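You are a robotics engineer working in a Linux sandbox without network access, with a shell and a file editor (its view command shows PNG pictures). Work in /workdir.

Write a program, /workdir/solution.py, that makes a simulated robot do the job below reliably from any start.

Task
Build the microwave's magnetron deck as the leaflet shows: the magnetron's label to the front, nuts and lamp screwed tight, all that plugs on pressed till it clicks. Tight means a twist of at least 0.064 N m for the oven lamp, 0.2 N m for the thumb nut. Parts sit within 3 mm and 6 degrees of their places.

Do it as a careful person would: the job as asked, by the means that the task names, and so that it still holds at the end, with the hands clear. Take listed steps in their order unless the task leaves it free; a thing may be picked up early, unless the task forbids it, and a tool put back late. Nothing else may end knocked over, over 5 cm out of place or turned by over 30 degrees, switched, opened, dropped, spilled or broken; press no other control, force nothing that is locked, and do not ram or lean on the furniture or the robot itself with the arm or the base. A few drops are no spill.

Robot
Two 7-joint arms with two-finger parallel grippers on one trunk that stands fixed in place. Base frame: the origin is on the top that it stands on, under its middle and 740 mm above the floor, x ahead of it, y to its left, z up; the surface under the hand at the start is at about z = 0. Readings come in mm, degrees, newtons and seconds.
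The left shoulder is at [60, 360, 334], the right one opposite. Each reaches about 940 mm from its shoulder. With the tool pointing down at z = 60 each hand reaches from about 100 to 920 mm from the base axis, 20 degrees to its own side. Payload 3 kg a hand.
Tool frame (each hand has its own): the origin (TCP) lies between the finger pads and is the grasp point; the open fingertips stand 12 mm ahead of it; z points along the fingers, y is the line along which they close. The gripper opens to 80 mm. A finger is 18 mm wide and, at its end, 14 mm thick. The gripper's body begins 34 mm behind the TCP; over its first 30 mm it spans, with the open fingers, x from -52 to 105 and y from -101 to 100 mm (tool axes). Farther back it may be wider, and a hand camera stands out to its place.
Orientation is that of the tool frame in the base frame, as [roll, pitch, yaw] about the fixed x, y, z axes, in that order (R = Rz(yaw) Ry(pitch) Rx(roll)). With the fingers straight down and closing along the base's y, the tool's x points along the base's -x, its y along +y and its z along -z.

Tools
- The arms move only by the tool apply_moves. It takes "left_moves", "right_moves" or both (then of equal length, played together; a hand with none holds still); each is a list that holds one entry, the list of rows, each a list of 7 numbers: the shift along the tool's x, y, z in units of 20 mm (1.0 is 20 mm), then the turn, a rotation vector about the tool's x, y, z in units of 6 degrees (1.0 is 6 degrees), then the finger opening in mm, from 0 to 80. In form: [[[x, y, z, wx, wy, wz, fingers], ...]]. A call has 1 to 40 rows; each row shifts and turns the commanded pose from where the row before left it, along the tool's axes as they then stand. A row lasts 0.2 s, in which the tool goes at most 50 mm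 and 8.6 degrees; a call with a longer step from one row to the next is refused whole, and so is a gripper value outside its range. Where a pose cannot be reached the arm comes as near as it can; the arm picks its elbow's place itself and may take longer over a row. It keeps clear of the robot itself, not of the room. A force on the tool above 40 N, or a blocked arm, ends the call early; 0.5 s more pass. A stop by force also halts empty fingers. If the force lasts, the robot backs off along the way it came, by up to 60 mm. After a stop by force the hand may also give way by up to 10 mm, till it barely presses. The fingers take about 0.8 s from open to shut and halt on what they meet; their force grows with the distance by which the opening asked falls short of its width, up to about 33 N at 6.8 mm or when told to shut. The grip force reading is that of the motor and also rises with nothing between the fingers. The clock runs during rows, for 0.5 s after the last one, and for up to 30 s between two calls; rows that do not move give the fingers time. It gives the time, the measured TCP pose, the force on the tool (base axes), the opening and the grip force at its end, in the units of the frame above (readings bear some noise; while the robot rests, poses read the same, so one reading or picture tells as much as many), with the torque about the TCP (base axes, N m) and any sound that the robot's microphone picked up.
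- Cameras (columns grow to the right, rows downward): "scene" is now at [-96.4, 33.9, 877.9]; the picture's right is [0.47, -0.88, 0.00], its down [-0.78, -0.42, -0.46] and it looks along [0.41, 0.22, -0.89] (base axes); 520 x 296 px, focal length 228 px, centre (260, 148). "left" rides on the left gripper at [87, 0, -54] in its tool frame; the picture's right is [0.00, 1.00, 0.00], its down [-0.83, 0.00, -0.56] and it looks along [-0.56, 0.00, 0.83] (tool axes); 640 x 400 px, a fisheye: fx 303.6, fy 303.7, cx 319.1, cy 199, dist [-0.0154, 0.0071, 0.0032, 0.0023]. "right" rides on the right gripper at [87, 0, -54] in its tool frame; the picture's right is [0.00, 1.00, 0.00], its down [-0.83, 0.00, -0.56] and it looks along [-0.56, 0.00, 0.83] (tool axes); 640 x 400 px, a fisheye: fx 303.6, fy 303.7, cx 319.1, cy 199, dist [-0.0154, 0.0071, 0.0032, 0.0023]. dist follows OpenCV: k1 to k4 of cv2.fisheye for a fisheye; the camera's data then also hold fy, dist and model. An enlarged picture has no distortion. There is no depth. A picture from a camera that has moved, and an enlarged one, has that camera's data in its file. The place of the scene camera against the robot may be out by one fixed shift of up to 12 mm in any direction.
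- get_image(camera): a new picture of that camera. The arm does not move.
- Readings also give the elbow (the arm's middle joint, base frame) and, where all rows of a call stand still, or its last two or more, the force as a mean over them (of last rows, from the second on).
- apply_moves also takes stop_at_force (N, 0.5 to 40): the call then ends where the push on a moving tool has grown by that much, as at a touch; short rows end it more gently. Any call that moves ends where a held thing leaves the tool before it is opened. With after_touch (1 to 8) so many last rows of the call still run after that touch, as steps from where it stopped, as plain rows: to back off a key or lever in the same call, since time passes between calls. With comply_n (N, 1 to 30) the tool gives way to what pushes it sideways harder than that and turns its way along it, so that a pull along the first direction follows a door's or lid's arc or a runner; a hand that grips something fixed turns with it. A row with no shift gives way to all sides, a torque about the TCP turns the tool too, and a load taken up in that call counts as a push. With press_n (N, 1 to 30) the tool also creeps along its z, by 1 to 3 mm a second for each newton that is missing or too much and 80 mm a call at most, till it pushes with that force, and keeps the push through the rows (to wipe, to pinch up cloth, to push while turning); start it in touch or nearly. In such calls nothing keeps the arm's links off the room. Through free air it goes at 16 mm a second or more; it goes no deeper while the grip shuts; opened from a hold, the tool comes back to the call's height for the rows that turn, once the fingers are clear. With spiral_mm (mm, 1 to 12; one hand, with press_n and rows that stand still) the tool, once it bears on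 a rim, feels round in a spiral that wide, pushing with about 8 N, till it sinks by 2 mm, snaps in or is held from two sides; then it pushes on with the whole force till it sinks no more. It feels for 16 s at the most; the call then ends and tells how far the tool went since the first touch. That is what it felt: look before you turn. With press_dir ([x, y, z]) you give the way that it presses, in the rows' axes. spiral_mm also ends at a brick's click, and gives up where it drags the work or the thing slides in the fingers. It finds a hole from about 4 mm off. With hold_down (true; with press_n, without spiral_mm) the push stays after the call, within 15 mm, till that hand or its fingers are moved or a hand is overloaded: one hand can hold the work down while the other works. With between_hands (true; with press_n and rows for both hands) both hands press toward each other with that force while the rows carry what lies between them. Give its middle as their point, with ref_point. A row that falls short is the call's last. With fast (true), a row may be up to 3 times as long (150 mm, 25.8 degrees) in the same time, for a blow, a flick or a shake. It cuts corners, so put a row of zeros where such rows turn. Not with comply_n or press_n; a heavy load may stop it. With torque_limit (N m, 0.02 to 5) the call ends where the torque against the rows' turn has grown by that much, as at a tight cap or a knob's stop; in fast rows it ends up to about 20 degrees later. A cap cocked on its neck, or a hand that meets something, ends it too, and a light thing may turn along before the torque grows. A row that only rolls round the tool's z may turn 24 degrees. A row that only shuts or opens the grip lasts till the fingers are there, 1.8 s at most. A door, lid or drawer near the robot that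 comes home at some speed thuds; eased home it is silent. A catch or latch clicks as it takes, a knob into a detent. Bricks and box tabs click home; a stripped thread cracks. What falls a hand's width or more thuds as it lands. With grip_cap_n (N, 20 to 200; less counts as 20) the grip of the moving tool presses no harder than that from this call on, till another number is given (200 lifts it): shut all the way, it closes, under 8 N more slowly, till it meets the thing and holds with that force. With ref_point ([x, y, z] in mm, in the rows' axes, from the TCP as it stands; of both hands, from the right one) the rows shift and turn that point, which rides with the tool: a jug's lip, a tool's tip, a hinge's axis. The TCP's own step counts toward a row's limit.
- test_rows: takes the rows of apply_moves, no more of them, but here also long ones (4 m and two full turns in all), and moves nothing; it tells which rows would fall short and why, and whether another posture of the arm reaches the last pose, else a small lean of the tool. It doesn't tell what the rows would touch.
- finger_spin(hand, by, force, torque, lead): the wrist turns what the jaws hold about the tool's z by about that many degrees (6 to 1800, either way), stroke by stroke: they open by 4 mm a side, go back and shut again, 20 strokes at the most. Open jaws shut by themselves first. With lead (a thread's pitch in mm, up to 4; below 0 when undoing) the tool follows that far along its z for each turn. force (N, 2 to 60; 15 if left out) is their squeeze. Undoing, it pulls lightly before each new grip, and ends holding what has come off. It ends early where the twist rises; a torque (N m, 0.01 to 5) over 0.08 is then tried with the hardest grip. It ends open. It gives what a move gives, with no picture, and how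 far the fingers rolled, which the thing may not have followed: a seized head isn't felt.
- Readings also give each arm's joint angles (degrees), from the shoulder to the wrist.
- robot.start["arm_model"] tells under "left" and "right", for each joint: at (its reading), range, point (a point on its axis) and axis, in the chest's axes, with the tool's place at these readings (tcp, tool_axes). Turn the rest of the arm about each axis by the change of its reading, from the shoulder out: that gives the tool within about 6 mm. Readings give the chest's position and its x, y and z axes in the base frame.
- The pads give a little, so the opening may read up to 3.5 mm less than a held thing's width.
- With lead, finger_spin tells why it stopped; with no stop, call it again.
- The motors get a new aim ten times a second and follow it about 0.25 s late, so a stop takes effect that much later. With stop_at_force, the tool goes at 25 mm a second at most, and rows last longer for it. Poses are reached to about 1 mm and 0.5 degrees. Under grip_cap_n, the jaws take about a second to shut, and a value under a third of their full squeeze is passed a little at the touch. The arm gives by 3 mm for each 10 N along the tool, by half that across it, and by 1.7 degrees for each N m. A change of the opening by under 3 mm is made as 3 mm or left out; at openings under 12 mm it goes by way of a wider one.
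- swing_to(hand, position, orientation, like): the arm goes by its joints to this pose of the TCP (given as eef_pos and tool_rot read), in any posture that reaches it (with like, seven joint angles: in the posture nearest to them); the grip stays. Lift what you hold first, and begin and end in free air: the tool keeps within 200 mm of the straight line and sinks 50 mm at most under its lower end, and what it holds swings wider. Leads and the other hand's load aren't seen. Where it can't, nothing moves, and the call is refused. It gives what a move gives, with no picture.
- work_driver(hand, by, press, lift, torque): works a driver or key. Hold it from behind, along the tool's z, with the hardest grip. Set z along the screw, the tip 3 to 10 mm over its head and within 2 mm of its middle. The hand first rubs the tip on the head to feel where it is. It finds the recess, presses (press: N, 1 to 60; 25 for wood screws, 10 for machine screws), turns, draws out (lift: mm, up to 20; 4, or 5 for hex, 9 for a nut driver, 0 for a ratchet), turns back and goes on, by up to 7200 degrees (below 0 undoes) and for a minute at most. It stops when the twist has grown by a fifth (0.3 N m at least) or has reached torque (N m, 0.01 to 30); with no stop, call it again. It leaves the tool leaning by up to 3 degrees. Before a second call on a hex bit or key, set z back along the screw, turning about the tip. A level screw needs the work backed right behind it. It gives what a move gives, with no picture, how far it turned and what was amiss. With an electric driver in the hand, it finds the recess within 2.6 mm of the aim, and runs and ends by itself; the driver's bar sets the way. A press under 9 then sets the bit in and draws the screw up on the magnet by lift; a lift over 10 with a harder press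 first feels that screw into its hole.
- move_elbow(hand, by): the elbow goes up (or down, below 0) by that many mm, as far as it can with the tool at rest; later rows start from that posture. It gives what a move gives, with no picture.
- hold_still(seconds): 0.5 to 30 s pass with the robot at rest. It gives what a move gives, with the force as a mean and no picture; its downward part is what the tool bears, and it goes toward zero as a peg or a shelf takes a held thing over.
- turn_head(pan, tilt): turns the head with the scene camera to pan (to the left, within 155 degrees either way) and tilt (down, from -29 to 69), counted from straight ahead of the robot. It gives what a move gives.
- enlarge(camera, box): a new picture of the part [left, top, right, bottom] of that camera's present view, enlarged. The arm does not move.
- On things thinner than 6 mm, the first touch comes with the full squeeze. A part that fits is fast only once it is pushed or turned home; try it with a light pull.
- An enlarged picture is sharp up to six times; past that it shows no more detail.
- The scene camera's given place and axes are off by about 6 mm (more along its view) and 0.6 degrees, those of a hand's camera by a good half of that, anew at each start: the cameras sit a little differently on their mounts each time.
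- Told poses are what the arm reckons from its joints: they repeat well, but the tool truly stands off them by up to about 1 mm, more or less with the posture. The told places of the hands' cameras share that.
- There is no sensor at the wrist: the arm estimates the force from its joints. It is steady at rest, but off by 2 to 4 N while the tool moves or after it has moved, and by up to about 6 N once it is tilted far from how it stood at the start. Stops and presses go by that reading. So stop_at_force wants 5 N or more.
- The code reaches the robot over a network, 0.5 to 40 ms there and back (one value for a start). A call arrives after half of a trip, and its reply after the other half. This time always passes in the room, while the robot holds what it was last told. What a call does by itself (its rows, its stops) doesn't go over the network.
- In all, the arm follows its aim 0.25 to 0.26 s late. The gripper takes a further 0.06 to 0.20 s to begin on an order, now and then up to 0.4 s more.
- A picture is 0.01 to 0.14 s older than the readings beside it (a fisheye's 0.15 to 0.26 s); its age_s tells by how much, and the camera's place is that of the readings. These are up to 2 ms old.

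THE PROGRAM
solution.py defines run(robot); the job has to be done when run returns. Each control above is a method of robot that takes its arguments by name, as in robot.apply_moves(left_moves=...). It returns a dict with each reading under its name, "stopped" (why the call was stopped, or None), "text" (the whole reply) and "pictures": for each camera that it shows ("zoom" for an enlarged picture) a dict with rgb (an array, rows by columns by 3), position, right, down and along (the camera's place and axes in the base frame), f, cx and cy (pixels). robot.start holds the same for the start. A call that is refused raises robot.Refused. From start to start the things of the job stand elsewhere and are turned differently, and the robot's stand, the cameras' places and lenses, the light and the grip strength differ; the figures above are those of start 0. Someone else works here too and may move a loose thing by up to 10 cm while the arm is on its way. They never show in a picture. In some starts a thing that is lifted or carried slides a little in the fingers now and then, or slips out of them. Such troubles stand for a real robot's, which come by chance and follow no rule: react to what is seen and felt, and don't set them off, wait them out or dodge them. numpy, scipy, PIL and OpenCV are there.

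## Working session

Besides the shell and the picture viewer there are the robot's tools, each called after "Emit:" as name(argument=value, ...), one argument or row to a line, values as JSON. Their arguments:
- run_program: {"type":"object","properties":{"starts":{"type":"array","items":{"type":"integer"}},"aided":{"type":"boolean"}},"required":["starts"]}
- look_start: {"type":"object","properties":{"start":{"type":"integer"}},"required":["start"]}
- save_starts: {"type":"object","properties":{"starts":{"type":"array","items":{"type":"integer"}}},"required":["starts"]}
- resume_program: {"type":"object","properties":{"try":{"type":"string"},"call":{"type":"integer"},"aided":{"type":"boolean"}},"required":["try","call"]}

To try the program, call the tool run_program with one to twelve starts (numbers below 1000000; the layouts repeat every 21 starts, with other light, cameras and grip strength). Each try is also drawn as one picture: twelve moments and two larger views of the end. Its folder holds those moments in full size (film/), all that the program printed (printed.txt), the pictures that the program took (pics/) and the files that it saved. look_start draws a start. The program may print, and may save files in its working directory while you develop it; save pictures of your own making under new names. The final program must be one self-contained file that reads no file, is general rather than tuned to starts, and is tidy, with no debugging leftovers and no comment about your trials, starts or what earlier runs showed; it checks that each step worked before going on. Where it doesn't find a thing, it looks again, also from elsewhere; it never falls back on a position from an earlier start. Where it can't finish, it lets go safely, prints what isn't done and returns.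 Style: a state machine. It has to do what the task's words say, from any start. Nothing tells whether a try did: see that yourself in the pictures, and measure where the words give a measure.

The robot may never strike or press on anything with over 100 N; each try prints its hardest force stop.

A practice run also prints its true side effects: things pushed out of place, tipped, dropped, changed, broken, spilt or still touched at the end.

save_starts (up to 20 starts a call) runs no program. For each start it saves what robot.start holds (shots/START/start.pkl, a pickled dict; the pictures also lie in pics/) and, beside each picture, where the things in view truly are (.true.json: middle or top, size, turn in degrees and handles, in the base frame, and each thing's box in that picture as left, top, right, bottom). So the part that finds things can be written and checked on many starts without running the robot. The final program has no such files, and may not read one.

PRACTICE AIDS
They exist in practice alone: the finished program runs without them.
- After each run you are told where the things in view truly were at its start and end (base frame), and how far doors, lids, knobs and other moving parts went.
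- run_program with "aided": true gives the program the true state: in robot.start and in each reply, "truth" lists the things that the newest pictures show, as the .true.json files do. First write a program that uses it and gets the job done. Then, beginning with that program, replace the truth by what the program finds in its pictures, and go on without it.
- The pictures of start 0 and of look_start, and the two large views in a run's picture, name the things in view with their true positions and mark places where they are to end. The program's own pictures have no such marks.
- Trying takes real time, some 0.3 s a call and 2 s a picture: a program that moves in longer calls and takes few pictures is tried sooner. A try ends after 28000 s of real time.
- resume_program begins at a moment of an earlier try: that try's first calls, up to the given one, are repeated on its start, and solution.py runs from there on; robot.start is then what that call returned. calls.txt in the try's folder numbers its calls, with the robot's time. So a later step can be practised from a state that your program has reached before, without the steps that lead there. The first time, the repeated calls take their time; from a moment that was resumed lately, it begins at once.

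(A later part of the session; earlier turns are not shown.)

```bash
cd /workdir/dev; cat src/a_geom.py src/c_fit.py
```

```text
import contextlib
import heapq
import itertools
from dataclasses import dataclass, field
from functools import cache, cached_property, lru_cache, reduce

import cv2
import numpy as np
from scipy.sparse.csgraph import dijkstra
from scipy.spatial import ConvexHull
from scipy.spatial.transform import Rotation

# ---------------------------------------------------------------------------
# Rigid motions (4 x 4 matrices; mm and degrees)
# ---------------------------------------------------------------------------

X, Y, Z = np.eye(3)


def unit(v):
    v = np.asarray(v, float)
    return v / np.maximum(np.linalg.norm(v, axis=-1, keepdims=True), 1e-12)


def frame(position=(0, 0, 0), axes=None):
    pose = np.eye(4)
    pose[:3, 3] = position
    if axes is not None:
        pose[:3, :3] = axes
    return pose


def shift(x=0.0, y=0.0, z=0.0):
    return frame((x, y, z))


def turn(axis, degrees=1.0):
    return frame(axes=cv2.Rodrigues(np.radians(np.asarray(axis, float) * degrees))[0])


def inv(pose):
    return frame(-pose[:3, 3] @ pose[:3, :3], pose[:3, :3].T)


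def move(pose, points):
    return np.asarray(points, float) @ pose[:3, :3].T + pose[:3, 3]


def rotvec(pose):
    return Rotation.from_matrix(pose[:3, :3]).as_rotvec(degrees=True)


def angle(a, b):
    return float(np.degrees(np.arccos(np.clip(np.dot(unit(a), unit(b)), -1, 1))))


def gap(a, b):
    """Distance and angle between two poses."""
    cosine = (np.sum(a[:3, :3] * b[:3, :3]) - 1) / 2
    return float(np.linalg.norm(a[:3, 3] - b[:3, 3])), float(np.degrees(np.arccos(np.clip(cosine, -1, 1))))


def blend(a, b, share):
    return frame(a[:3, 3] + (b[:3, 3] - a[:3, 3]) * share, a[:3, :3]) @ turn(rotvec(inv(a) @ b), share)


def align(a, b):
    """The smallest turn that takes direction a to direction b."""
    axis = np.cross(a, b)
    if np.linalg.norm(axis) < 1e-9:
        axis = np.cross(a, X if abs(unit(a)[0]) < 0.9 else Y)
    return turn(unit(axis), angle(a, b))


# ---------------------------------------------------------------------------
# Shapes: every thing is a set of convex solids
# ---------------------------------------------------------------------------

class Solid:
    """The hull of `points`, grown by `rounding`. `weight` says how far its edges count in a picture."""

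    def __init__(self, points, colour=None, rounding=0.0, weight=1.0, coarse=None):
        self.points = np.asarray(points, float)
        self.colour, self.rounding, self.weight = colour, rounding, weight
        self.corners = self.points if coarse is None else coarse
        planes = ConvexHull(self.corners).equations
        self.planes = planes[np.unique(planes.round(4), axis=0, return_index=True)[1]] - [0, 0, 0, rounding]
        self.centre = (self.points.min(0) + self.points.max(0)) / 2
        self.radius = np.linalg.norm(self.points - self.centre, axis=1).max() + 2 * rounding

    def distance(self, points):
        return (points @ self.planes[:, :3].T + self.planes[:, 3]).max(-1)

    def blocks(self, eye, points, slack):
        """Which sight lines from `eye` to `points` cut more than `slack` into this solid."""
        normals = self.planes[:, :3]
        start = normals @ eye + self.planes[:, 3] + slack
        rate = (points - eye) @ normals.T
        cut = -start / np.where(np.abs(rate) < 1e-9, 1e-9, rate)
        entry = np.where(rate <= -1e-9, cut, 0).max(1)
        return entry < np.minimum(np.where(rate > -1e-9, cut, 1).min(1), 1)


def span(size):
    return (-size / 2, size / 2) if np.isscalar(size) else size


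def box(x, y, z, colour=None, rounding=0.0, weight=1.0, at=(0, 0)):
    """Each side is a centred length or a (from, to) pair."""
    sides = [(span(s)[0] + rounding, span(s)[1] - rounding) for s in (x, y, z)]
    return Solid(np.array(list(itertools.product(*sides))) + [*at, 0], colour, rounding, weight)


def lathe(profile, colour=None, at=(0, 0), weight=1.0, stretch=(0, 0), scale=(1, 1), pose=np.eye(4)):
    """A convex profile of (radius, z) turned about z; `stretch` pulls the quarters apart into a rounded oblong."""
    def points(count):
        around = (np.arange(count) + 0.5) * 2 * np.pi / count
        ring = np.column_stack([np.cos(around), np.sin(around)])
        grow = 1 / np.cos(np.pi / count) ** 0.7
        return move(pose, np.vstack([np.column_stack([ring * r * grow * scale + np.sign(ring) * stretch + at,
                                                      np.full(count, z)]) for r, z in profile]))
    return Solid(points(40), colour, 0.0, weight, points(12))


def cylinder(radius, z, colour=None, **more):
    return lathe([(radius, span(z)[0]), (radius, span(z)[1])], colour, **more)


def joined(first, second):
    """The hull of two solids."""
    return Solid(np.vstack([first.points, second.points]), first.colour,
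                 coarse=np.vstack([first.corners, second.corners]))


def hole(radius, z, facing=1, colour=None, **more):
    """The rim of a hole, or a round mark, in the face at height z."""
    return cylinder(radius, (z - 0.8 * facing, z + 0.03 * facing), colour, **more)


def patch(x, y, z, facing=1, colour=None, **more):
    """The rim of an oblong opening, or a label, in the face at height z."""
    return box(x, y, (z - 0.8 * facing, z + 0.03 * facing), colour, **more)


def hull_edges(points):
    """The edges of the points' hull: both ends, and the normals of the two faces that meet there."""
    hull = ConvexHull(points)
    normals = hull.equations[:, :3]
    return [(*points[np.delete(corners, k)], normals[face], normals[other])
            for face, (corners, others) in enumerate(zip(hull.simplices, hull.neighbors))
            for k, other in enumerate(others) if other > face and normals[face] @ normals[other] < 0.99999]


class Shape:
    """Solids with sample points along their edges and over their faces. `blocks` are rough boxes around them."""

    def __init__(self, solids, spacing=1.5, blocks=None):
        self.solids = solids
        corners = np.vstack([s.corners + sign * s.rounding for s in solids for sign in (-1, 1)])
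        self.low, self.high = corners.min(0), corners.max(0)
        self.centre = (self.low + self.high) / 2
        self.radius = np.linalg.norm(corners - self.centre, axis=1).max()
        self.corners = corners[ConvexHull(corners).vertices]
        self.centres = np.array([s.centre for s in solids])
        self.radii = np.array([s.radius for s in solids])
        self.spacing = spacing
        self.blocks = blocks or [(frame(self.centre), self.high - self.centre)]

    def distance(self, points, within=np.inf):
        """Signed distance of the points from the shape (a lower bound), cut off at `within`."""
        result = np.full(len(points), float(within))
        for solid in self.solids:
            near = ((points - solid.centre) ** 2).sum(1) < (solid.radius + within) ** 2
            if near.any():
                result[near] = np.minimum(result[near], solid.distance(points[near]))
        return result

    def lowest(self, pose):
        return min(move(pose, solid.points)[:, 2].min() - solid.rounding for solid in self.solids)

    def hides(self, eye, points, slack=0.25, owner=None):
        """Which of the points can't be seen from `eye` for this shape."""
        hidden = np.zeros(len(points), bool)
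        rays = unit(points - eye)
        offsets = self.centres - eye
        near = (offsets ** 2).sum(1) - np.maximum(rays @ offsets.T, 0) ** 2 < (self.radii - min(slack, 0)) ** 2
        for index in np.flatnonzero(near.any(0)):
            test = near[:, index] & ~hidden
            if owner is not None:
                test &= owner != index
            if test.any():
                hidden[test] = self.solids[index].blocks(eye, points[test], slack)
        return hidden

    @cached_property
    def edges(self):
        """Samples along the edges: place, direction, the two faces' normals, rounding, weight, crease, solid."""
        rows = []
        for index, solid in enumerate(self.solids):
            if not solid.weight:
                continue
            for a, b, first, second in hull_edges(solid.points):
                length = np.linalg.norm(b - a)
                count = max(1, round(length / self.spacing))
                weight = solid.weight * min(1.0, length / self.spacing)
                crease = (first @ second < 0.5) / (1 + 3 * solid.rounding)
                rest = [*((b - a) / length), *first, *second, solid.rounding, weight, crease, index]
                rows += [[*(a + (b - a) * (k + 0.5) / count), *rest] for k in range(count)]
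        return np.array(rows)

    @cached_property
    def wires(self):
        """Points along the edges of the coarse solids, for clearances."""
        return np.vstack([np.linspace(a, b, 2 + int(np.linalg.norm(b - a) / max(3.0, self.spacing)))
                          + unit(first + second) * solid.rounding
                          for solid in self.solids for a, b, first, second in hull_edges(solid.corners)])

    @cached_property
    def outline(self):
        """A few points spread over the shape's edges."""
        picked = [self.wires[np.argmax(np.linalg.norm(self.wires - self.centre, axis=1))]]
        apart = np.full(len(self.wires), np.inf)
        while apart.max() > max(10.0, self.radius / 4):
            apart = np.minimum(apart, np.linalg.norm(self.wires - picked[-1], axis=1))
            picked.append(self.wires[np.argmax(apart)])
        return np.array(picked)

    @cached_property
    def faces(self):
        """Points on the outer surface: positions, normals, and the index of the solid of each."""
        random = np.random.default_rng(0)
        cell = (1.6 * self.spacing) ** 2
        rows = []
        for index, solid in enumerate(self.solids):
            hull = ConvexHull(solid.points)
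            triangles = solid.points[hull.simplices]
            areas = np.linalg.norm(np.cross(*(triangles[:, 1:] - triangles[:, :1]).swapaxes(0, 1)), axis=1) / 2
            picked = np.searchsorted(np.cumsum(areas), np.arange(0.5, areas.sum() / cell) * cell)
            normals = hull.equations[picked, :3]
            points = np.einsum('nk,nkj->nj', random.dirichlet([1, 1, 1], len(picked)), triangles[picked])
            rows.append(np.column_stack([points + normals * solid.rounding, normals, np.full(len(picked), index)]))
        rows = np.vstack(rows)
        probes = rows[:, :3] + rows[:, 3:6] * 0.01
        buried = np.any([(s.distance(probes) < 0) & (rows[:, 6] != i) for i, s in enumerate(self.solids)], axis=0)
        rows = random.permutation(rows[~buried])
        return rows[:, :3], rows[:, 3:6], rows[:, 6].astype(int)

    def contour(self, eye):
        """Edge samples in sight from `eye`: points, tangents and weights."""
        edges = self.edges
        sight = eye - edges[:, :3]
        first, second = (edges[:, 6:9] * sight).sum(1) > 0, (edges[:, 9:12] * sight).sum(1) > 0
        rows = np.flatnonzero((first != second) | (first & (edges[:, 14] > 0)))
        edges, sight, outline = edges[rows], sight[rows], (first != second)[rows]
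        outward = unit(edges[:, 6:9] + edges[:, 9:12])
        side = np.cross(edges[:, 3:6], unit(sight))
        side_on = np.linalg.norm(side, axis=1)
        side = unit(side) * np.sign((side * outward).sum(1))[:, None]
        points = edges[:, :3] + np.where(outline[:, None], side, outward) * edges[:, 12:13]
        weights = edges[:, 13] * np.where(outline, 1.0, 0.7 * edges[:, 14]) * side_on
        keep = (side_on > 0.15) & ~self.hides(eye, points, owner=edges[:, 15])
        return points[keep], edges[keep, 3:6], weights[keep]


# ---------------------------------------------------------------------------
# Pictures, and fitting shapes to their edges
# ---------------------------------------------------------------------------

def in_sight(eye, points, things, balls=np.zeros((0, 4))):
    """Which of the points can be seen from the eye past the things and balls."""
    rays, lengths = unit(points - eye), np.linalg.norm(points - eye, axis=1)[:, None]

    def near(centres, radii):
        offsets = centres - eye
        along = rays @ offsets.T
        nearest = np.clip(along, 0, lengths)
        return (offsets ** 2).sum(1) + nearest * (nearest - 2 * along) < radii ** 2

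    seen = ~near(balls[:, :3], balls[:, 3]).any(1)
    if things:
        close = near(np.array([t.middle for t in things]), np.array([t.kind.shape.radius for t in things]))
        for thing, test in zip(things, close.T):
            test = test & seen
            if test.any():
                back = inv(thing.pose)
                seen[test] = ~thing.kind.shape.hides(move(back, eye), move(back, points[test]), slack=-0.3)
    return seen


@lru_cache(maxsize=24)
def smoothed(view, level):
    image = view.rgb.astype(np.float32)
    if level:
        image = cv2.resize(image, None, fx=0.5 ** level, fy=0.5 ** level, interpolation=cv2.INTER_AREA)
    return cv2.GaussianBlur(image, (0, 0), 0.7 if level else 0.9)


class View:
    """An enlarged (pinhole) picture. `pose` is the camera's; `cover` and `balls` are what of the robot blocks it."""

    def __init__(self, picture, hand):
        self.hand = hand
        axes = np.column_stack([picture['right'], picture['down'], picture['along']])
        self.told = frame(picture['position'], Rotation.from_matrix(axes).as_matrix())
        self.rgb = np.ascontiguousarray(picture['rgb'])
        self.f = float(picture['f'])
        self.middle = np.array([picture['cx'], picture['cy']], float) - 0.5
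        self.size = np.array(self.rgb.shape[1::-1])
        self.cover, self.balls = [], np.zeros((0, 4))
        self.slop = 0.6

    @property
    def pose(self):
        return self.told @ self.hand.correction

    def pixels(self, points):
        """Points in the camera's frame to pixels."""
        return points[..., :2] / np.maximum(points[..., 2:], 1.0) * self.f + self.middle

    def project(self, points):
        return self.pixels(move(inv(self.pose), points))

    def inside(self, pixels, border=2):
        return ((pixels > border) & (pixels < self.size - 1 - border)).all(-1)

    def cast(self, pixels, height):
        """Where the rays of these pixels meet the level plane at `height`."""
        flat = (np.asarray(pixels, float) - self.middle) / self.f
        rays = np.concatenate([flat, np.ones(flat.shape[:-1] + (1,))], -1) @ self.pose[:3, :3].T
        return self.pose[:3, 3] + rays * ((height - self.pose[2, 3]) / np.minimum(rays[..., 2], -1e-3))[..., None]

    def clear(self, points, others=(), own=None):
        """Which points in the base frame lie in the picture with nothing in front of them but `own`."""
        seen = self.inside(self.project(points))
        if seen.any():
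            things = [thing for thing in (*self.cover, *others) if thing is not own]
            seen[seen] = in_sight(self.pose[:3, 3], points[seen], things, self.balls)
        return seen

    def edge_offsets(self, pixels, normals, reach):
        """Up to three colour edges along each normal: their offsets in pixels, and their strengths."""
        level = int(np.clip(np.ceil(np.log2(reach / 9)), 0, 3))
        zoom = 2 ** level
        steps = np.arange(-np.ceil(reach / zoom) - 2, np.ceil(reach / zoom) + 3)
        line = (pixels[:, None] + 0.5) / zoom - 0.5 + steps[:, None] * normals[:, None]
        along = normals[:, None, ::-1] * [1.5, -1.5]
        profile = sum(cv2.remap(smoothed(self, level), (line + k * along).astype(np.float32), None, cv2.INTER_LINEAR,
                                borderMode=cv2.BORDER_REPLICATE) for k in (-1, 0, 1)) / 3
        slope = np.linalg.norm(profile[:, 2:] - profile[:, :-2], axis=2) / 2
        before, here, after = slope[:, :-2], slope[:, 1:-1], slope[:, 2:]
        strength = np.where((here >= before) & (here > after) & (here > 2.0), here, 0)
        place = steps[2:-2] + (before - after) / np.minimum(2 * (before - 2 * here + after), -1e-6)
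        best = np.argsort(-strength, axis=1)[:, :3]
        strength = np.take_along_axis(strength, best, 1)
        return np.where(strength > 0, np.take_along_axis(place, best, 1) * zoom, 0), strength


class Play:
    """An unknown small motion: none, give or take so many mm along and degrees about each axis."""

    def __init__(self, mm, degrees):
        self.spread = np.r_[np.broadcast_to(mm, 3), np.broadcast_to(degrees, 3)].astype(float)
        self.pose = np.eye(4)

    def offset(self):
        return np.r_[self.pose[:3, 3], np.degrees(cv2.Rodrigues(self.pose[:3, :3])[0][:, 0])]

    def change(self, step):
        self.pose = frame(self.pose[:3, 3] + step[:3], turn(step[3:])[:3, :3] @ self.pose[:3, :3])


def product(path):
    return reduce(np.matmul, [getattr(link, 'pose', link) for link in path])


class Sighting:
    """One shape in one picture. `path` is the poses and plays that lead from the camera to the shape."""

    def __init__(self, view, shape, path, others=(), own=None):
        self.view, self.shape, self.path, self.others, self.own = view, shape, path, others, own

    def search(self, reach):
        """Samples the shape's visible edges, and finds the picture's edges within `reach` mm of them."""
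        view, relative = self.view, product(self.path)
        points, tangents, weights = self.shape.contour(inv(relative)[:3, 3])
        local = move(relative, points)
        seen = view.clear(move(view.pose, local), self.others, self.own)
        self.share = weights[seen].sum() / max(weights.sum(), 1e-9)
        self.points, self.weights = points[seen], weights[seen]
        self.pixels = view.pixels(local[seen])
        ahead = view.pixels(move(relative, self.points + 0.1 * tangents[seen]))
        self.normals = unit(ahead - self.pixels)[:, ::-1] * [1, -1]
        self.reach = max(2.5, reach * view.f / max(move(relative, self.shape.centre)[2], 50))
        self.offsets = self.strength = np.zeros((0, 3))
        if seen.any():
            self.offsets, self.strength = view.edge_offsets(self.pixels, self.normals, self.reach)

    def equations(self):
        """Misses in pixels, their weights, and how they change with each play."""
        relative, levers = np.eye(4), {}
        for link in self.path:
            if isinstance(link, Play):
                levers[link] = relative @ frame(link.pose[:3, 3])
            relative = relative @ getattr(link, 'pose', link)
        points = move(relative, self.points)
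        misses = self.offsets - ((self.view.pixels(points) - self.pixels) * self.normals).sum(1)[:, None]
        merit = np.sqrt(self.strength) / (1 + (misses / (0.35 * self.reach)) ** 2)
        rows, best = np.arange(len(points)), merit.argmax(1)
        misses, strength = misses[rows, best], self.strength[rows, best]
        self.agree = np.maximum(0, 1 - (misses / self.reach) ** 2) ** 2 / (1 + (misses / (0.3 * self.reach)) ** 2)
        self.agree *= strength / (strength + 4)
        pull = np.column_stack([self.normals, -(self.normals * points[:, :2]).sum(1) / points[:, 2]])
        pull *= self.view.f / points[:, 2:]
        changes = {play: np.hstack([pull @ lever[:3, :3], np.radians(np.cross(points - lever[:3, 3], pull)) @ lever[:3, :3]])
                   for play, lever in levers.items()}
        return misses, self.agree * self.weights, changes


def adjust(sightings, reaches):
    """Sets the plays so that the shapes lie on the pictures' edges; returns the share of their edges that do."""
    plays = list({link: None for sighting in sightings for link in sighting.path if isinstance(link, Play)})
    columns = {play: np.arange(6) + 6 * index for index, play in enumerate(plays)}
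    stiffness = np.concatenate([play.spread for play in plays]) ** -2
    for reach in reaches:
        for sighting in sightings:
            sighting.search(reach)
        for _ in range(4):
            matrix, vector = np.diag(stiffness), -stiffness * np.concatenate([play.offset() for play in plays])
            for sighting in sightings:
                misses, weights, changes = sighting.equations()
                used = np.concatenate([columns[play] for play in changes])
                change = np.hstack(list(changes.values()))
                weights = weights / (0.5 * sighting.reach) ** 2
                matrix[np.ix_(used, used)] += change.T @ (change * weights[:, None])
                vector[used] += change.T @ (misses * weights)
            for play, step in zip(plays, np.linalg.solve(matrix, vector).reshape(-1, 6)):
                play.change(step)
    return agreement(sightings)


def agreement(sightings):
    return float(sum(s.agree @ s.weights for s in sightings) / max(sum(s.weights.sum() for s in sightings), 1e-9))


def loosened(thing, mm, degrees):
    """The path to a thing that may be off by so much along and about the base's axes."""
    return [frame(thing.middle), Play(mm, degrees), frame(-thing.middle) @ thing.pose]


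def camera_path(view):
    return [Play(view.slop, min(view.slop / 8, 0.1)), inv(view.pose)]


def refine(thing, views, others, reaches, mm=(6, 6, 3), degrees=(8, 8, 15)):
    """The thing laid on its edges in the views, and its sightings."""
    path = loosened(thing, mm, degrees)
    sightings = [Sighting(view, thing.kind.shape, camera_path(view) + path, others, thing) for view in views]
    adjust(sightings, reaches)
    return Thing(thing.kind, product(path)), sightings


def calibrate(views, deck, others, reaches):
    """Finds how the cameras truly sit on their hands, from the deck and the fingers; returns the deck."""
    mounts = {view.hand: Play(4, 0.5) for view in views}
    path = loosened(deck, (8, 8, 0.2), (0.05, 0.05, 3))
    sightings = []
    for view in views:
        mount, fingers = mounts[view.hand], view.cover[0]
        sightings += [Sighting(view, deck.kind.shape, [mount, Play(0.25, 0.03), inv(view.pose)] + path, others),
                      Sighting(view, fingers.kind.shape, [mount, inv(view.pose) @ fingers.pose], own=fingers)]
    agreed = adjust(sightings, reaches)
    for hand, mount in mounts.items():
        hand.correction = hand.correction @ inv(mount.pose)
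    return Thing(deck.kind, product(path)), agreed
```

```bash
cd /workdir/dev; cat src/b_shapes.py src/c_search.py
```

```text
# ---------------------------------------------------------------------------
# The things of the job
# ---------------------------------------------------------------------------

BOTH = (-1, 1)
ROUND = 24


@dataclass(eq=False)
class Kind:
    """What is known of one kind of thing, in its own frame (z up as it is fitted).

    key: the colour by which it is spotted.  key_area: the smallest patch of that colour worth a look, in square mm.
    fold: how many equal turns about `axis` leave it the same.  flips: it may also go in upside down.
    downs: the directions that may point at the table when it lies loose.
    grips: (middle between the pads, closing axis, width, cost) of each way to hold it.
    flat: it stands level on the table, and other things may lie on it.
    """
    name: str
    shape: Shape
    key: str = None
    key_area: float = 0.0
    fold: int = 1
    flips: bool = False
    downs: tuple = (-Z,)
    grips: tuple = ()
    axis: np.ndarray = field(default_factory=lambda: Z)
    flat: bool = False

    def __post_init__(self):
        turns = [turn(self.axis, 360 * k / self.fold) for k in range(self.fold)]
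        if self.flips:
            turns += [spin @ frame(self.shape.centre) @ turn(Y, 180) @ frame(-self.shape.centre) for spin in turns]
        self.turns = np.array(turns)
        self.slack = (8, (10, 10, 12)) if self.grips else ((20, 20, 0.1), (0.05, 0.05, 6))

    def resting(self, down):
        """Its pose on a level surface through the origin, with its middle over the origin."""
        pose = align(down, -Z)
        middle = move(pose, self.shape.centre)
        return shift(-middle[0], -middle[1], -self.shape.lowest(pose)) @ pose

    def stands(self, down):
        """Whether it can be set down with this side below and will stay so."""
        corners = move(self.resting(down), self.shape.corners)
        feet = corners[corners[:, 2] < 1.5, :2]
        if self.fold == ROUND and abs(unit(down) @ self.axis) < 0.5:
            return np.ptp(feet, axis=0).max() > 11
        return min(-feet.min(0).max(), feet.max(0).min()) > 0.09 * corners[:, 2].max()

    def period(self, down):
        """The turn about the vertical after which it rests the same."""
        return 360 / sum(angle(spin[:3, :3] @ down, down) < 1 for spin in self.turns)

    def nearest(self, pose, to):
        """Of the poses in which it looks the same as in `pose`, the one turned least from `to`."""
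        alike = pose @ self.turns
        pose = alike[np.argmax((alike[:, :3, :3] * to[:3, :3]).sum((1, 2)))]
        if self.fold == ROUND:
            pose = pose @ turn(self.axis, rotvec(inv(pose) @ to) @ self.axis)
        return pose

    def misfit(self, a, b):
        """How far its middle, and by how many degrees it, differs between two poses."""
        centre = frame(self.shape.centre)
        return gap(self.nearest(a, b) @ centre, b @ centre)

    def same(self, a, b, mm, degrees):
        distance, turned = self.misfit(a, b)
        return distance < mm and turned < degrees


def deck_solids():
    solids = [box(429.5, 199.5, (9, 12), 'metal', 0.8), box(420, 190, (0, 9), weight=0),
              box(79.4, 181, (12, 36), 'metal', 0.8, at=(-110, 0)),
              cylinder(12.5, (36, 39.2), 'metal', at=(-110, 0)), hole(10, 39.2, 1, 'dark', at=(-110, 0)),
              cylinder(16, (12, 16), 'white', at=(-190, -50)), cylinder(12.9, (16, 32.1), 'white', at=(-190, -50)),
              hole(8.25, 32.1, 1, 'dark', at=(-190, -50)), patch(69.8, 21.7, 12, 1, 'brass', at=(-18.2, -83.2)),
              box(57.7, 39.6, (12, 33.8), 'black', 0.3, at=(165, 60)), patch(52.2, 34, 33.8, at=(165, 60)),
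              box(35.9, 35.9, (12, 23.9), 'black', 0.3, at=(165, -5)),
              box(49.7, 25.7, (12, 15.9), 'black', 0.3, at=(165, -66))]
    for side in BOTH:
        solids += [cylinder(8.1, (36, 40.5), 'metal', at=(-110, 75 * side)),
                   cylinder(3, (40.5, 58.6), 'metal', at=(-110, 75 * side)),
                   cylinder(3, (12, 27), 'metal', at=(-18, 45 * side)),
                   cylinder(3, (12, 44), 'metal', at=(65, 68 * side)),
                   patch(4, 9.2, 23.9, at=(165 + 7 * side, -5))]
        solids += [box(5.8, y, (15.9, 25.3), 'brass', at=(165 + 14.5 * side, -66)) for y in ((-8.3, -5.6), (5.6, 8.3))]
    return solids


def magnetron_solids():
    solids = [box(47.7, 179.6, (0, 3), 'metal'), box(85.6, 73.6, (3, 55), 'metal'),
              box(49.7, 58, (55, 85.2), 'metal', 1.5, at=(-16, 0)), patch(41.9, 49.9, 85.3, 1, 'black', at=(-16, 0)),
              lathe([(4, 55), (4, 60), (3.2, 61)], 'brass', at=(30, 0)), cylinder(8, (-20, 0), weight=0)]
    for side in BOTH:
        solids += [hole(4, 3, at=(0, 75 * side)),
                   hole(1, 85.4, 1, 'orange', at=(-16 + 10 * side, 0), scale=(6.8, 19))]
    return solids


def motor_solids():
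    solids = [box(31.7, 163.6, (0, 3.8), 'metal', 0.3), box(53.6, (-29.9, 12), (3.8, 33.5), 'iron'),
              cylinder(8.55, (33.5, 39.8), 'metal'), lathe([(3, 39.8), (3, 52.8), (2, 53.8)], 'metal'),
              box(37.8, (12, 29.3), (4.7, 32.4), 'orange', 4, weight=0.5)]
    for side in BOTH:
        solids += [hole(4, 3.8, at=(0, 68 * side)), box(8, (12, 29.9), (4, 33.8), 'white', 0.8, at=(23 * side, 0))]
    return solids


def duct_solids():
    solids = [box(43.7, 67.7, (83.3, 85.9), 'teal', 0.3), box(32, 15.9, (85.9, 100), 'teal', 1.8)]
    for side in BOTH:
        solids += [box(43.7, 2.6, (0, 83.3), 'teal', 0.3, at=(0, 32.55 * side)),
                   cylinder(8.55, (0, 7.9), 'teal', at=(0, 45 * side)), hole(3.5, 7.9, at=(0, 45 * side))]
    return solids


def capacitor_solids():
    can = joined(cylinder(13.4, (0, 78.6), 'mirror', at=(11.5, 0), stretch=(0, 2.4)),
                 cylinder(7.5, (0, 78.6), at=(-17.3, 0), stretch=(0, 8.3)))
    return [can, box(27.8, 11.9, (79, 88.6), 'black', 1.2), box(40, 24, (78.5, 78.7), 'white', weight=0),
            *[box(24.3, 0.8, (33.6, 63.9), 'white', at=(0, 15.5 * side)) for side in BOTH]]


DECK = Kind('deck', Shape(deck_solids(), 3), 'brass', 600, flat=True)
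GROMMET = Kind('grommet', Shape([cylinder(9.48, (0, 12), 'black'), hole(3.5, 12, weight=0.5),
                                 hole(3.5, 0, -1, weight=0.5)], 1),
               'black', 90, ROUND, True, (-Z, X), [((0, 0, 6), Y, 19, 0)])
GASKET = Kind('gasket', Shape([cylinder(20.85, (0, 4), 'brass'), hole(13.8, 4), hole(13.8, 0, -1)]),
              'brass', 150, ROUND, True, (-Z,), [((0, 0, 2.7), Y, 41.5, 0)])
MAGNETRON = Kind('magnetron', Shape(magnetron_solids(), 3, [(shift(z=33), np.array([43, 37, 53])),
                                                            (shift(z=2), np.array([24, 90, 2]))]),
                 'orange', 100, 1, False,
                 (-Z, (0, 0.25, -1), (0, -0.25, -1), X, -X), [((-16, 0, 71), X, 50, 0), ((-4, 0, 45), Y, 74, 2), ((-8, 0, 71), Y, 58, 1)])
MOTOR = Kind('motor', Shape(motor_solids(), 2.5), 'orange', 100, 1, False, (-Z, X, -X), [((0, -2, 22), X, 54, 0)])
NUT = Kind('nut', Shape([lathe([(12.85, 5), (12.85, 14), (12.5, 15)], 'brass'), cylinder(8.6, (0, 5), 'brass'),
                         hole(3.3, 15), hole(3.3, 0, -1)], 1),
           'brass', 120, ROUND, False, (-Z, Z, X), [((0, 0, 10), Y, 25.5, 0)])
LID = Kind('lid', Shape([box(55.8, 63.8, (0, 10.9), 'black', 0.6), box(16.2, 39.7, (10.9, 22.9), 'black', 1.8),
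                         patch(50, 58, 0, -1)], 2),
           'black', 900, 2, False, (-Z, Z), [((0, 0, 17.5), X, 16, 0), ((0, 0, 17.5), Y, 40, 0.5), ((0, 0, 6), X, 56, 2)])
CUTOUT = Kind('cutout', Shape([cylinder(9.5, (0, 7.1), 'metal'), cylinder(9.5, (7.1, 22), 'orange'),
                               cylinder(2.8, (22, 25), 'black'), hole(5.3, 0, -1)], 1),
              'orange', 60, ROUND, False, (X, -Z), [((0, 0, 14), Y, 19, 0)])
DUCT = Kind('duct', Shape(duct_solids(), 2.5), 'teal', 700, 2, False, (-Z, X),
            [((0, 0, 93), Y, 16, 0), ((0, 0, 93), X, 32, 0.5), ((0, 0, 72), Y, 68, 3)])
WHEEL = Kind('wheel', Shape([cylinder(28, (0, 2), 'white'), cylinder(28, (26, 28), 'white'), hole(22.4, 28),
                             cylinder(27, (2, 26), 'white', weight=0.3)], 2),
             'white', 300, ROUND, False, (-Z, Z, X), [((0, 0, 20), Y, 55, 0)])
CAPACITOR = Kind('capacitor', Shape(capacitor_solids(), 2), 'black', 90, 1, False, (-Z, Y, -Y, -X, X),
                 [((0, 0, z), axis, width, cost + abs(z - 66) / 12)
                  for z in (66, 42) for axis, width, cost in ((Y, 31.5, 0), (X, 49.7, 1.5))])
RELAY = Kind('relay', Shape([box(29.8, 27.6, (0, 31.9), 'brass', 1.2),
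                             *[box(1.2, 5.8, (-8, 0), 'brass', weight=2, at=(7 * side, 0)) for side in BOTH]]),
             'brass', 300, 2, False, (Y, X, Z), [((0, 0, 19), X, 30, 0), ((0, 0, 19), Y, 28, 0)])
FUSE = Kind('fuse', Shape([cylinder(5, z, colour, pose=turn(Y, 90)) for z, colour in
                           (((-18.65, -10.5), 'metal'), ((-10.5, 10.5), 'white'), ((10.5, 18.65), 'metal'))], 1),
            'white', 80, ROUND, True, (-Z,), [((0, 0, 0), Y, 10, 0)], X)
BOOT = Kind('boot', Shape([box(35.9, 20, (0, 9), 'red', 0.3), box(35.8, 19.8, (7, 18.7), 'red', 2),
                           patch(30, 14, 0, -1)]),
            'red', 150, 2, False, (-Z, Y, Z, X), [((0, 0, 11), Y, 20, 0), ((0, 0, 11), X, 36, 0.5)])
LAMP = Kind('lamp', Shape([lathe([(4, 0), (6.6, 3.3), (6.6, 18)], 'brass'),
                           lathe([(6.9, 18), (12.4, 26), (12.4, 43.5), (11, 47), (4, 54)], 'white')]),
            'white', 150, ROUND, False, (X, (1, 0, -0.24), -Z), [((0, 0, 37), Y, 25, 0)])

TRAYS = (
    Kind('lamp tray', Shape([box(269, 69.2, (0, 8), 'blue', 1), cylinder(11.8, (8, 22), 'blue', at=(-100, 0)),
                             cylinder(11.8, (8, 21.5), 'blue', at=(100, 0))], 3), 'blue', 1500, flat=True),
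    Kind('fuse tray', Shape([box(280.5, 69.2, (0, 8), 'blue', 1),
                             *[box(4, 28, (8, 18), 'blue', 0.5, at=(-110 + 12 * side, 0)) for side in BOTH],
                             *[box(6, 17.6, (8, 20.8), 'blue', 0.5, at=(-45 + 14.6 * side, 0)) for side in BOTH]], 3),
         'blue', 1500, flat=True),
    Kind('nut tray', Shape([box(180, 100, (0, 8), 'blue', 1),
                            *[cylinder(2, (8, 13.5), 'blue', at=(x, 28 * side), weight=0)
                              for x in (-60, 0, 60) for side in BOTH]], 3), 'blue', 1500, 2, flat=True),
    Kind('magnetron stand', Shape([box(76, 116, (0, 8), 'blue', 1), box(70, 84, (8, 32.5), 'blue', weight=0)], 3),
         'blue', 200, 2, flat=True))
LONG_TRAYS, NUT_TRAY, STAND = TRAYS[:2], TRAYS[2], TRAYS[3]
LEAFLET = Kind('leaflet', Shape(
    [Solid([(x, y, z) for x in (-210, 210) for y, z in ((0, 0), (0, 4), (150, 264), (152, 262))], 'white'),
     box(416, (6, 200), (0, 4), weight=0)], 6,
    [(turn(X, -30) @ shift(0, 90, 150), np.array([212, 94, 156]))]), 'white', 20000)
WALL = Kind('wall', Shape([box(3000, (0, 200), (0, 1500))], 200))
MAST = Kind('mast', Shape(
    [cylinder(47, (0, 55)), cylinder(34, (55, 90)), box((-115, 77), 56, (84, 105)),
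     Solid([(x - 0.17 * z, y, z) for x in (-8, 32) for y in (-18, 18) for z in (105, 800)]),
     *[lathe([(76, 0), (76, 20), (58, 140)], at=(25, 360 * side), stretch=(42, 8)) for side in BOTH]], 6,
    [(shift(0, 0, 42), np.array([47, 47, 42])), (shift(-19, 0, 95), np.array([96, 28, 11])),
     (turn(Y, -9.6) @ shift(12, 0, 460), np.array([22, 20, 355])), (shift(-130, 0, 880), np.array([110, 100, 90]))]))
UNKNOWN = Kind('what is not yet seen', Shape([box((100, 900), 2400, (0, 130))], 200))


@dataclass(eq=False)
class Thing:
    kind: Kind
    pose: np.ndarray

    @property
    def middle(self):
        return move(self.pose, self.kind.shape.centre)


# ---------------------------------------------------------------------------
# Finding things by colour and shape
# ---------------------------------------------------------------------------

COLOURS = ('black', 'iron', 'metal', 'white', 'brass', 'orange', 'red', 'teal', 'blue', 'mat')
ALIKE = {'black': ('black', 'iron'), 'white': ('white', 'metal')}
DIRECTIONS = [Z] + [move(turn(Z, azimuth + 15 * (row % 2)) @ turn(Y, slant), Z)
                    for row, slant in enumerate((16, 30, 44, 58)) for azimuth in range(0, 360, 60 if row == 0 else 30)]


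def ramp(values, zero, one):
    return np.clip((values - zero) / (one - zero), 0, 1)


def mat_colour(rgb):
    """The colour of the green mat in a picture, or None if little of it shows."""
    pixels = rgb[::6, ::6].reshape(-1, 3) + 4.0
    red, blue = np.log(pixels[:, [0, 2]] / pixels[:, 1:2]).T
    green = (-0.5 < red) & (red < -0.1) & (-0.4 < blue) & (blue < -0.02) & (pixels[:, 1] > 60)
    return np.median(pixels[green], axis=0) if green.mean() > 0.15 else None


@lru_cache(maxsize=20)
def colour_maps(view):
    """For each colour, how well each pixel shows it (0 to 255), judged against the mat."""
    logs = np.log((cv2.GaussianBlur(view.rgb, (0, 0), 0.8) + np.float32(4)) / view.hand.mat.astype(np.float32))
    red, blue, light = logs[..., 0] - logs[..., 1], logs[..., 2] - logs[..., 1], logs.max(-1)
    grey = ramp(red, 0.06, 0.14) * ramp(red, 0.42, 0.32) * ramp(blue, -0.15, -0.05) * ramp(blue, 0.32, 0.22)
    plain = ramp(red, -0.3, -0.15) * ramp(red, 0.5, 0.35) * ramp(blue, -0.35, -0.2) * ramp(blue, 0.42, 0.28)
    maps = (np.maximum(grey * ramp(light, -0.15, -0.45), plain * ramp(light, -0.9, -1.3)),
            grey * ramp(light, -1.1, -0.7), grey * ramp(light, -0.6, -0.2), grey * ramp(light, -0.35, 0.1),
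            ramp(blue, -0.15, -0.35) * ramp(red, 0.72, 0.6), ramp(red, 0.5, 0.65) * ramp(blue, -0.15, -0.3),
            ramp(red, 0.7, 0.95) * ramp(blue, -0.35, -0.2), ramp(red, -0.15, -0.3) * ramp(blue, 0.33, 0.22),
            ramp(blue, 0.28, 0.42), ramp(np.hypot(red, blue), 0.14, 0.07))
    return (np.array(maps) * 255).astype(np.uint8)


def fill(mask, view, points):
    local = move(inv(view.pose), points)
    if local[:, 2].max() > 10:
        pixels = np.clip(view.pixels(local[local[:, 2] > 10]), -5000, 5000)
        cv2.fillConvexPoly(mask, cv2.convexHull(pixels.round().astype(np.int32)), 1)


@lru_cache(maxsize=20)
def robot_mask(view):
    mask = np.zeros(view.rgb.shape[:2], np.uint8)
    for thing in view.cover:
        for solid in thing.kind.shape.solids:
            fill(mask, view, move(thing.pose, solid.corners))
    for *centre, radius in view.balls:
        fill(mask, view, centre + radius * np.vstack([DIRECTIONS[-24:], -np.array(DIRECTIONS[-24:]), X, -X, Y, -Y])
             @ align(unit(centre - view.pose[:3, 3]), Z)[:3, :3] * 1.12)
    return mask


def taken(view, known, key):
    """The pixels that can't show a new thing of the key colour: the robot, and what is known to be there."""
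    mask = robot_mask(view).copy()
    for thing in known:
        for solid in thing.kind.shape.solids:
            if not thing.kind.flat or solid.colour not in ('metal', 'blue', None) or solid.colour in ALIKE.get(key, (key,)):
                fill(mask, view, move(thing.pose, solid.corners + np.sign(solid.corners - solid.centre) * solid.rounding))
    return cv2.dilate(mask, np.ones((3, 3), np.uint8))


@cache
def template(kind, rest):
    """Points of a resting thing as seen from above, and a ring around it: their places and colours, each point's
    share in its colour, and each colour's share in the whole."""
    shape, pose = kind.shape, kind.resting(kind.downs[rest])
    points, normals, solids = (part[:2500] for part in shape.faces)
    shown = np.zeros(len(points))
    for direction in np.array(DIRECTIONS[:19:2]) @ pose[:3, :3]:
        shown += np.maximum(normals @ direction, 0) * ~shape.hides(direction * 2000, points, slack=0.02, owner=solids)
    named = np.array([solid.colour or '' for solid in shape.solids])[solids]
    rows = []
    named[(named == 'mirror') & (normals @ pose[2, :3] > 0.7)] = 'metal'
    for index, colour in enumerate(COLOURS):
        own = np.flatnonzero((named == colour) & (shown > 0.5))
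        if len(own):
            area = shown[own].sum()
            own = own[:36]
            rows.append(np.column_stack([move(pose, points[own]), np.full(len(own), index),
                                         shown[own] / shown[own].sum() * area ** 0.5]))
    main = max(rows, key=lambda group: group[:, 4].sum())[0, 3]
    rows = np.vstack(rows)
    rows[:, 4] *= 0.75 / rows[:, 4].sum()
    corners = move(pose, shape.corners)
    height = corners[:, 2].max()
    hull = corners[ConvexHull(corners[:, :2]).vertices, :2]
    hull = np.vstack([hull, hull[:1]])
    way = np.r_[0, np.cumsum(np.linalg.norm(np.diff(hull, axis=0), axis=1))]
    ring = np.column_stack([np.interp(np.linspace(0, way[-1], 24, endpoint=False), way, side) for side in hull.T])
    outward = unit(np.roll(ring, -1, 0) - np.roll(ring, 1, 0))[:, ::-1] * [1, -1]
    ring = np.column_stack([ring + outward * (4 + 0.15 * min(height, 60)), np.tile([min(height, 60) / 2, ~int(main), 0.25 / 24], (24, 1))])
    rows = np.vstack([rows, ring])
    groups = rows[:, 4:] * (rows[:, 3:4] == np.unique(rows[:, 3]))
    return rows[:, :3], rows[:, 3].astype(int), (groups / groups.sum(0)).astype(np.float32), groups.sum(0)


class Evidence:
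    """What one picture has to say about a thing of one kind, leaving out what is known already."""

    def __init__(self, view, kind, known):
        self.view, self.kind = view, kind
        self.maps = colour_maps(view)
        self.free = 1 - taken(view, known, kind.key)
        self.free[[0, -1]] = self.free[:, [0, -1]] = 0
        self.lens = np.column_stack([view.f * X, view.f * Y, [*view.middle + 0.5, 1]]) @ inv(view.pose)[:3]

    def seeds(self):
        """Middles of the patches of the kind's key colour that are of a likely size."""
        patches = ((self.maps[COLOURS.index(self.kind.key)] > 128) & self.free).astype(np.uint8)
        _, _, sizes, middles = cv2.connectedComponentsWithStats(cv2.morphologyEx(patches, cv2.MORPH_OPEN, np.ones((2, 2))))
        places = self.view.cast(middles[1:], self.kind.shape.centre[2])
        areas = sizes[1:, cv2.CC_STAT_AREA] * (np.linalg.norm(places - self.view.pose[:3, 3], axis=1) / self.view.f) ** 2
        return middles[1:][areas > self.kind.key_area]

    def share(self, places):
        """The share of the places that are in sight, weighted by how large they show."""
        distance = np.linalg.norm(places.mean(0) - self.view.pose[:3, 3])
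        return self.read(np.zeros((1, 3)), places, np.zeros(1, int))[1].mean() * self.view.f / distance

    def read(self, points, places, colours):
        """How well the points, shifted to each of the places, show their colours; and whether they are in sight."""
        column, row, depth = ((points @ self.lens[k, :3]).astype(np.float32)[..., None, :]
                              + (places @ self.lens[k, :3] + self.lens[k, 3]).astype(np.float32)[:, None] for k in range(3))
        width, height = self.view.size.tolist()
        depth = np.maximum(depth, 1)
        flat = (row / depth).clip(0, height - 1).astype(np.int32) * width + (column / depth).clip(0, width - 1).astype(np.int32)
        match = self.maps.take(flat + np.maximum(colours, ~colours).astype(np.int32) * self.free.size)
        free = self.free.take(flat)
        return ((match ^ ((colours < 0) * 255).astype(np.uint8)) * free).astype(np.float32) / 255, free.astype(np.float32)

    def scores(self, rest, yaws, places):
        """Summed match, and summed weight in sight, of the resting thing for each yaw at each place."""
        points, colours, weights, _ = template(self.kind, rest)
        match, free = self.read(points @ about_z(np.radians(yaws)).swapaxes(1, 2), places, colours)
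        return match @ weights, free @ weights


def pooled(evidence, rest, yaws, places):
    match, weight = np.sum([e.scores(rest, yaws, places) for e in evidence], axis=0)
    shares = template(evidence[0].kind, rest)[3] + 0.15
    return np.exp(np.log(0.05 + 0.95 * match / (weight + 0.15)) @ shares / shares.sum())


def grid(count, step):
    steps = np.arange(-count, count + 1) * step
    return np.array(list(itertools.product(steps, steps, [0.0])))


def guesses(kind, evidence, allowed, yaws=None):
    """Resting poses that fit the colours: (score, thing), best first."""
    radius, found, tried = kind.shape.radius, [], []
    for first in evidence:
        eye = first.view.pose[:3, 3]
        for seed, rest in itertools.product(first.seeds(), range(len(kind.downs))):
            points, colours, weights, _ = template(kind, rest)
            mark = (weights.sum(1) * (colours == COLOURS.index(kind.key))) @ points
            spot = first.view.cast(seed, mark[2] + 4)
            if not allowed(spot) or any(r == rest and np.linalg.norm(spot - p) < radius / 5 for r, p in tried):
                continue
            tried.append((rest, spot))
            turns = np.arange(0, kind.period(kind.downs[rest]), 12.0) if yaws is None else yaws
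            places = spot - Z * (mark[2] + 4) + grid(6, (radius / 2 + np.linalg.norm(mark[:2])) / 6)
            places[:, 2] = 0 if kind.flat else 4
            seeing = [first] + sorted((e for e in evidence if e is not first), key=lambda e: -e.share(places))[:3]
            seeing = [e for e in seeing if e is first or e.share(places)]
            table = pooled(seeing if kind.flat else [first], rest, turns, places)
            best = table.max(1)
            peaks = np.flatnonzero((best >= np.roll(best, 1)) & (best >= np.roll(best, -1)) & (best > max(0.4, 0.85 * best.max())))
            for peak in peaks[np.argsort(-best[peaks])][:4]:
                place, yaw = places[table[peak].argmax()], turns[peak]
                if not kind.flat:
                    ray = (place + Z * mark[2] - eye) / (place[2] + mark[2] - eye[2])
                    trials = place + np.arange(-4, 37, 4)[:, None] * ray
                    place = trials[(pooled(seeing, rest, [yaw], trials)[0] - trials[:, 2] / 2000).argmax()]
                for step in (radius / 14, radius / 40):
                    near, trials = yaw + np.arange(-1, 2) * 70 * step / radius, place + grid(2, step)
                    fine = pooled(seeing, rest, near, trials)
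                    row, column = np.unravel_index(fine.argmax(), fine.shape)
                    yaw, place = near[row], trials[column]
                found.append((fine.max() - 0.02 * rest, Thing(kind, frame(place) @ turn(Z, yaw) @ kind.resting(kind.downs[rest]))))
    return sorted(found, key=lambda entry: -entry[0])


def colour_fit(thing, evidence):
    """How well the thing's visible faces show their colours."""
    shape = thing.kind.shape
    points, normals, solids = (part[:500] for part in shape.faces)
    colours = np.array([COLOURS.index(s.colour) if s.colour in COLOURS else -1 for s in shape.solids])[solids]
    groups = colours[:, None] == np.unique(colours[colours >= 0])
    total = weight = 0.0
    for each in evidence:
        eye = move(inv(thing.pose), each.view.pose[:3, 3])
        facing = np.maximum((unit(eye - points) * normals).sum(1), 0) * ~shape.hides(eye, points, 0.02, solids)
        match, free = each.read(move(thing.pose, points), np.zeros((1, 3)), np.maximum(colours, 0))
        total, weight = total + (facing * match[0]) @ groups, weight + (facing * free[0]) @ groups
    return float(np.exp(np.average(np.log(0.03 + total / (weight + 1e-6)), weights=weight ** 0.5 + 1e-9)))


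def best_views(thing, views, others, count=3):
    points = move(thing.pose, thing.kind.shape.outline)
    worth = [view.clear(points, others, thing).mean() * view.f / np.linalg.norm(thing.middle - view.pose[:3, 3]) for view in views]
    return [views[k] for k in np.argsort(worth)[::-1][:count] if worth[k] > 0.2 * max(worth)]


def overlap(a, b):
    points = move(inv(a.pose) @ b.pose, b.kind.shape.faces[0][:200])
    return (a.kind.shape.distance(points, 5) < 1).mean() > 0.15


def narrowing(first, last):
    return np.geomspace(first, last, 2 + int(np.log(first / last) / 0.36))


def detect(kind, views, known, allowed, count=1, yaws=None, finest=1.5, hints=()):
    """Up to `count` things of this kind that the views show, besides the known things: (quality, thing) each.

    `hints` are things to try first."""
    evidence = [Evidence(view, kind, known) for view in views]
    fitted, starts, tries = [], [], 2 + 4 * len(kind.downs)
    ranked = guesses(kind, evidence, allowed, yaws)
    for score, guess in [(1, hint) for hint in hints] + ranked:
        if len(starts) >= tries * count or ranked and score < 0.75 * ranked[0][0]:
            break
        near = [other for other in starts if np.linalg.norm(other.middle - guess.middle) < kind.shape.radius]
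        seeing = best_views(guess, views, known)
        if not seeing or len(near) > 0.8 * tries or any(kind.same(guess.pose, other.pose, kind.shape.radius / 4, 11) for other in near):
            continue
        starts.append(guess)
        thing, sightings = refine(guess, seeing, known, narrowing(2.5 + kind.shape.radius / 10, finest), *kind.slack)
        quality = agreement(sightings) * colour_fit(thing, [e for e in evidence if e.view in seeing]) ** 0.5
        fitted.append(((quality - 0.15) * np.mean([s.weights.sum() for s in sightings]) ** 0.6, quality, thing))
    chosen = []
    for _, quality, thing in sorted(fitted, key=lambda entry: -entry[0]):
        rivals = [other for other in known + [t for _, t in chosen] if other.kind.flat == kind.flat]
        if len(chosen) < count and quality > 0.24 and not any(overlap(other, thing) for other in rivals):
            chosen.append((quality, thing))
    return chosen


def find_leaflet(views, known, deck):
    """The leaflet stands behind the deck and faces the robot."""
    places = deck.middle * [1, 1, 0] + [320, 0, 0] + grid(14, 10)
    place = places[pooled([Evidence(view, LEAFLET, known) for view in views], 0, [-90], places)[0].argmax()]
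    fits = []
    for sideways in range(-150, 151, 30):
        guess = Thing(LEAFLET, shift(place[0], deck.middle[1] + sideways) @ turn(Z, -90) @ LEAFLET.resting(-Z))
        leaflet, sightings = refine(guess, best_views(guess, views, known), known, narrowing(25, 4), *LEAFLET.slack)
        fits.append((agreement(sightings), leaflet))
    return max(fits, key=lambda entry: entry[0])
```

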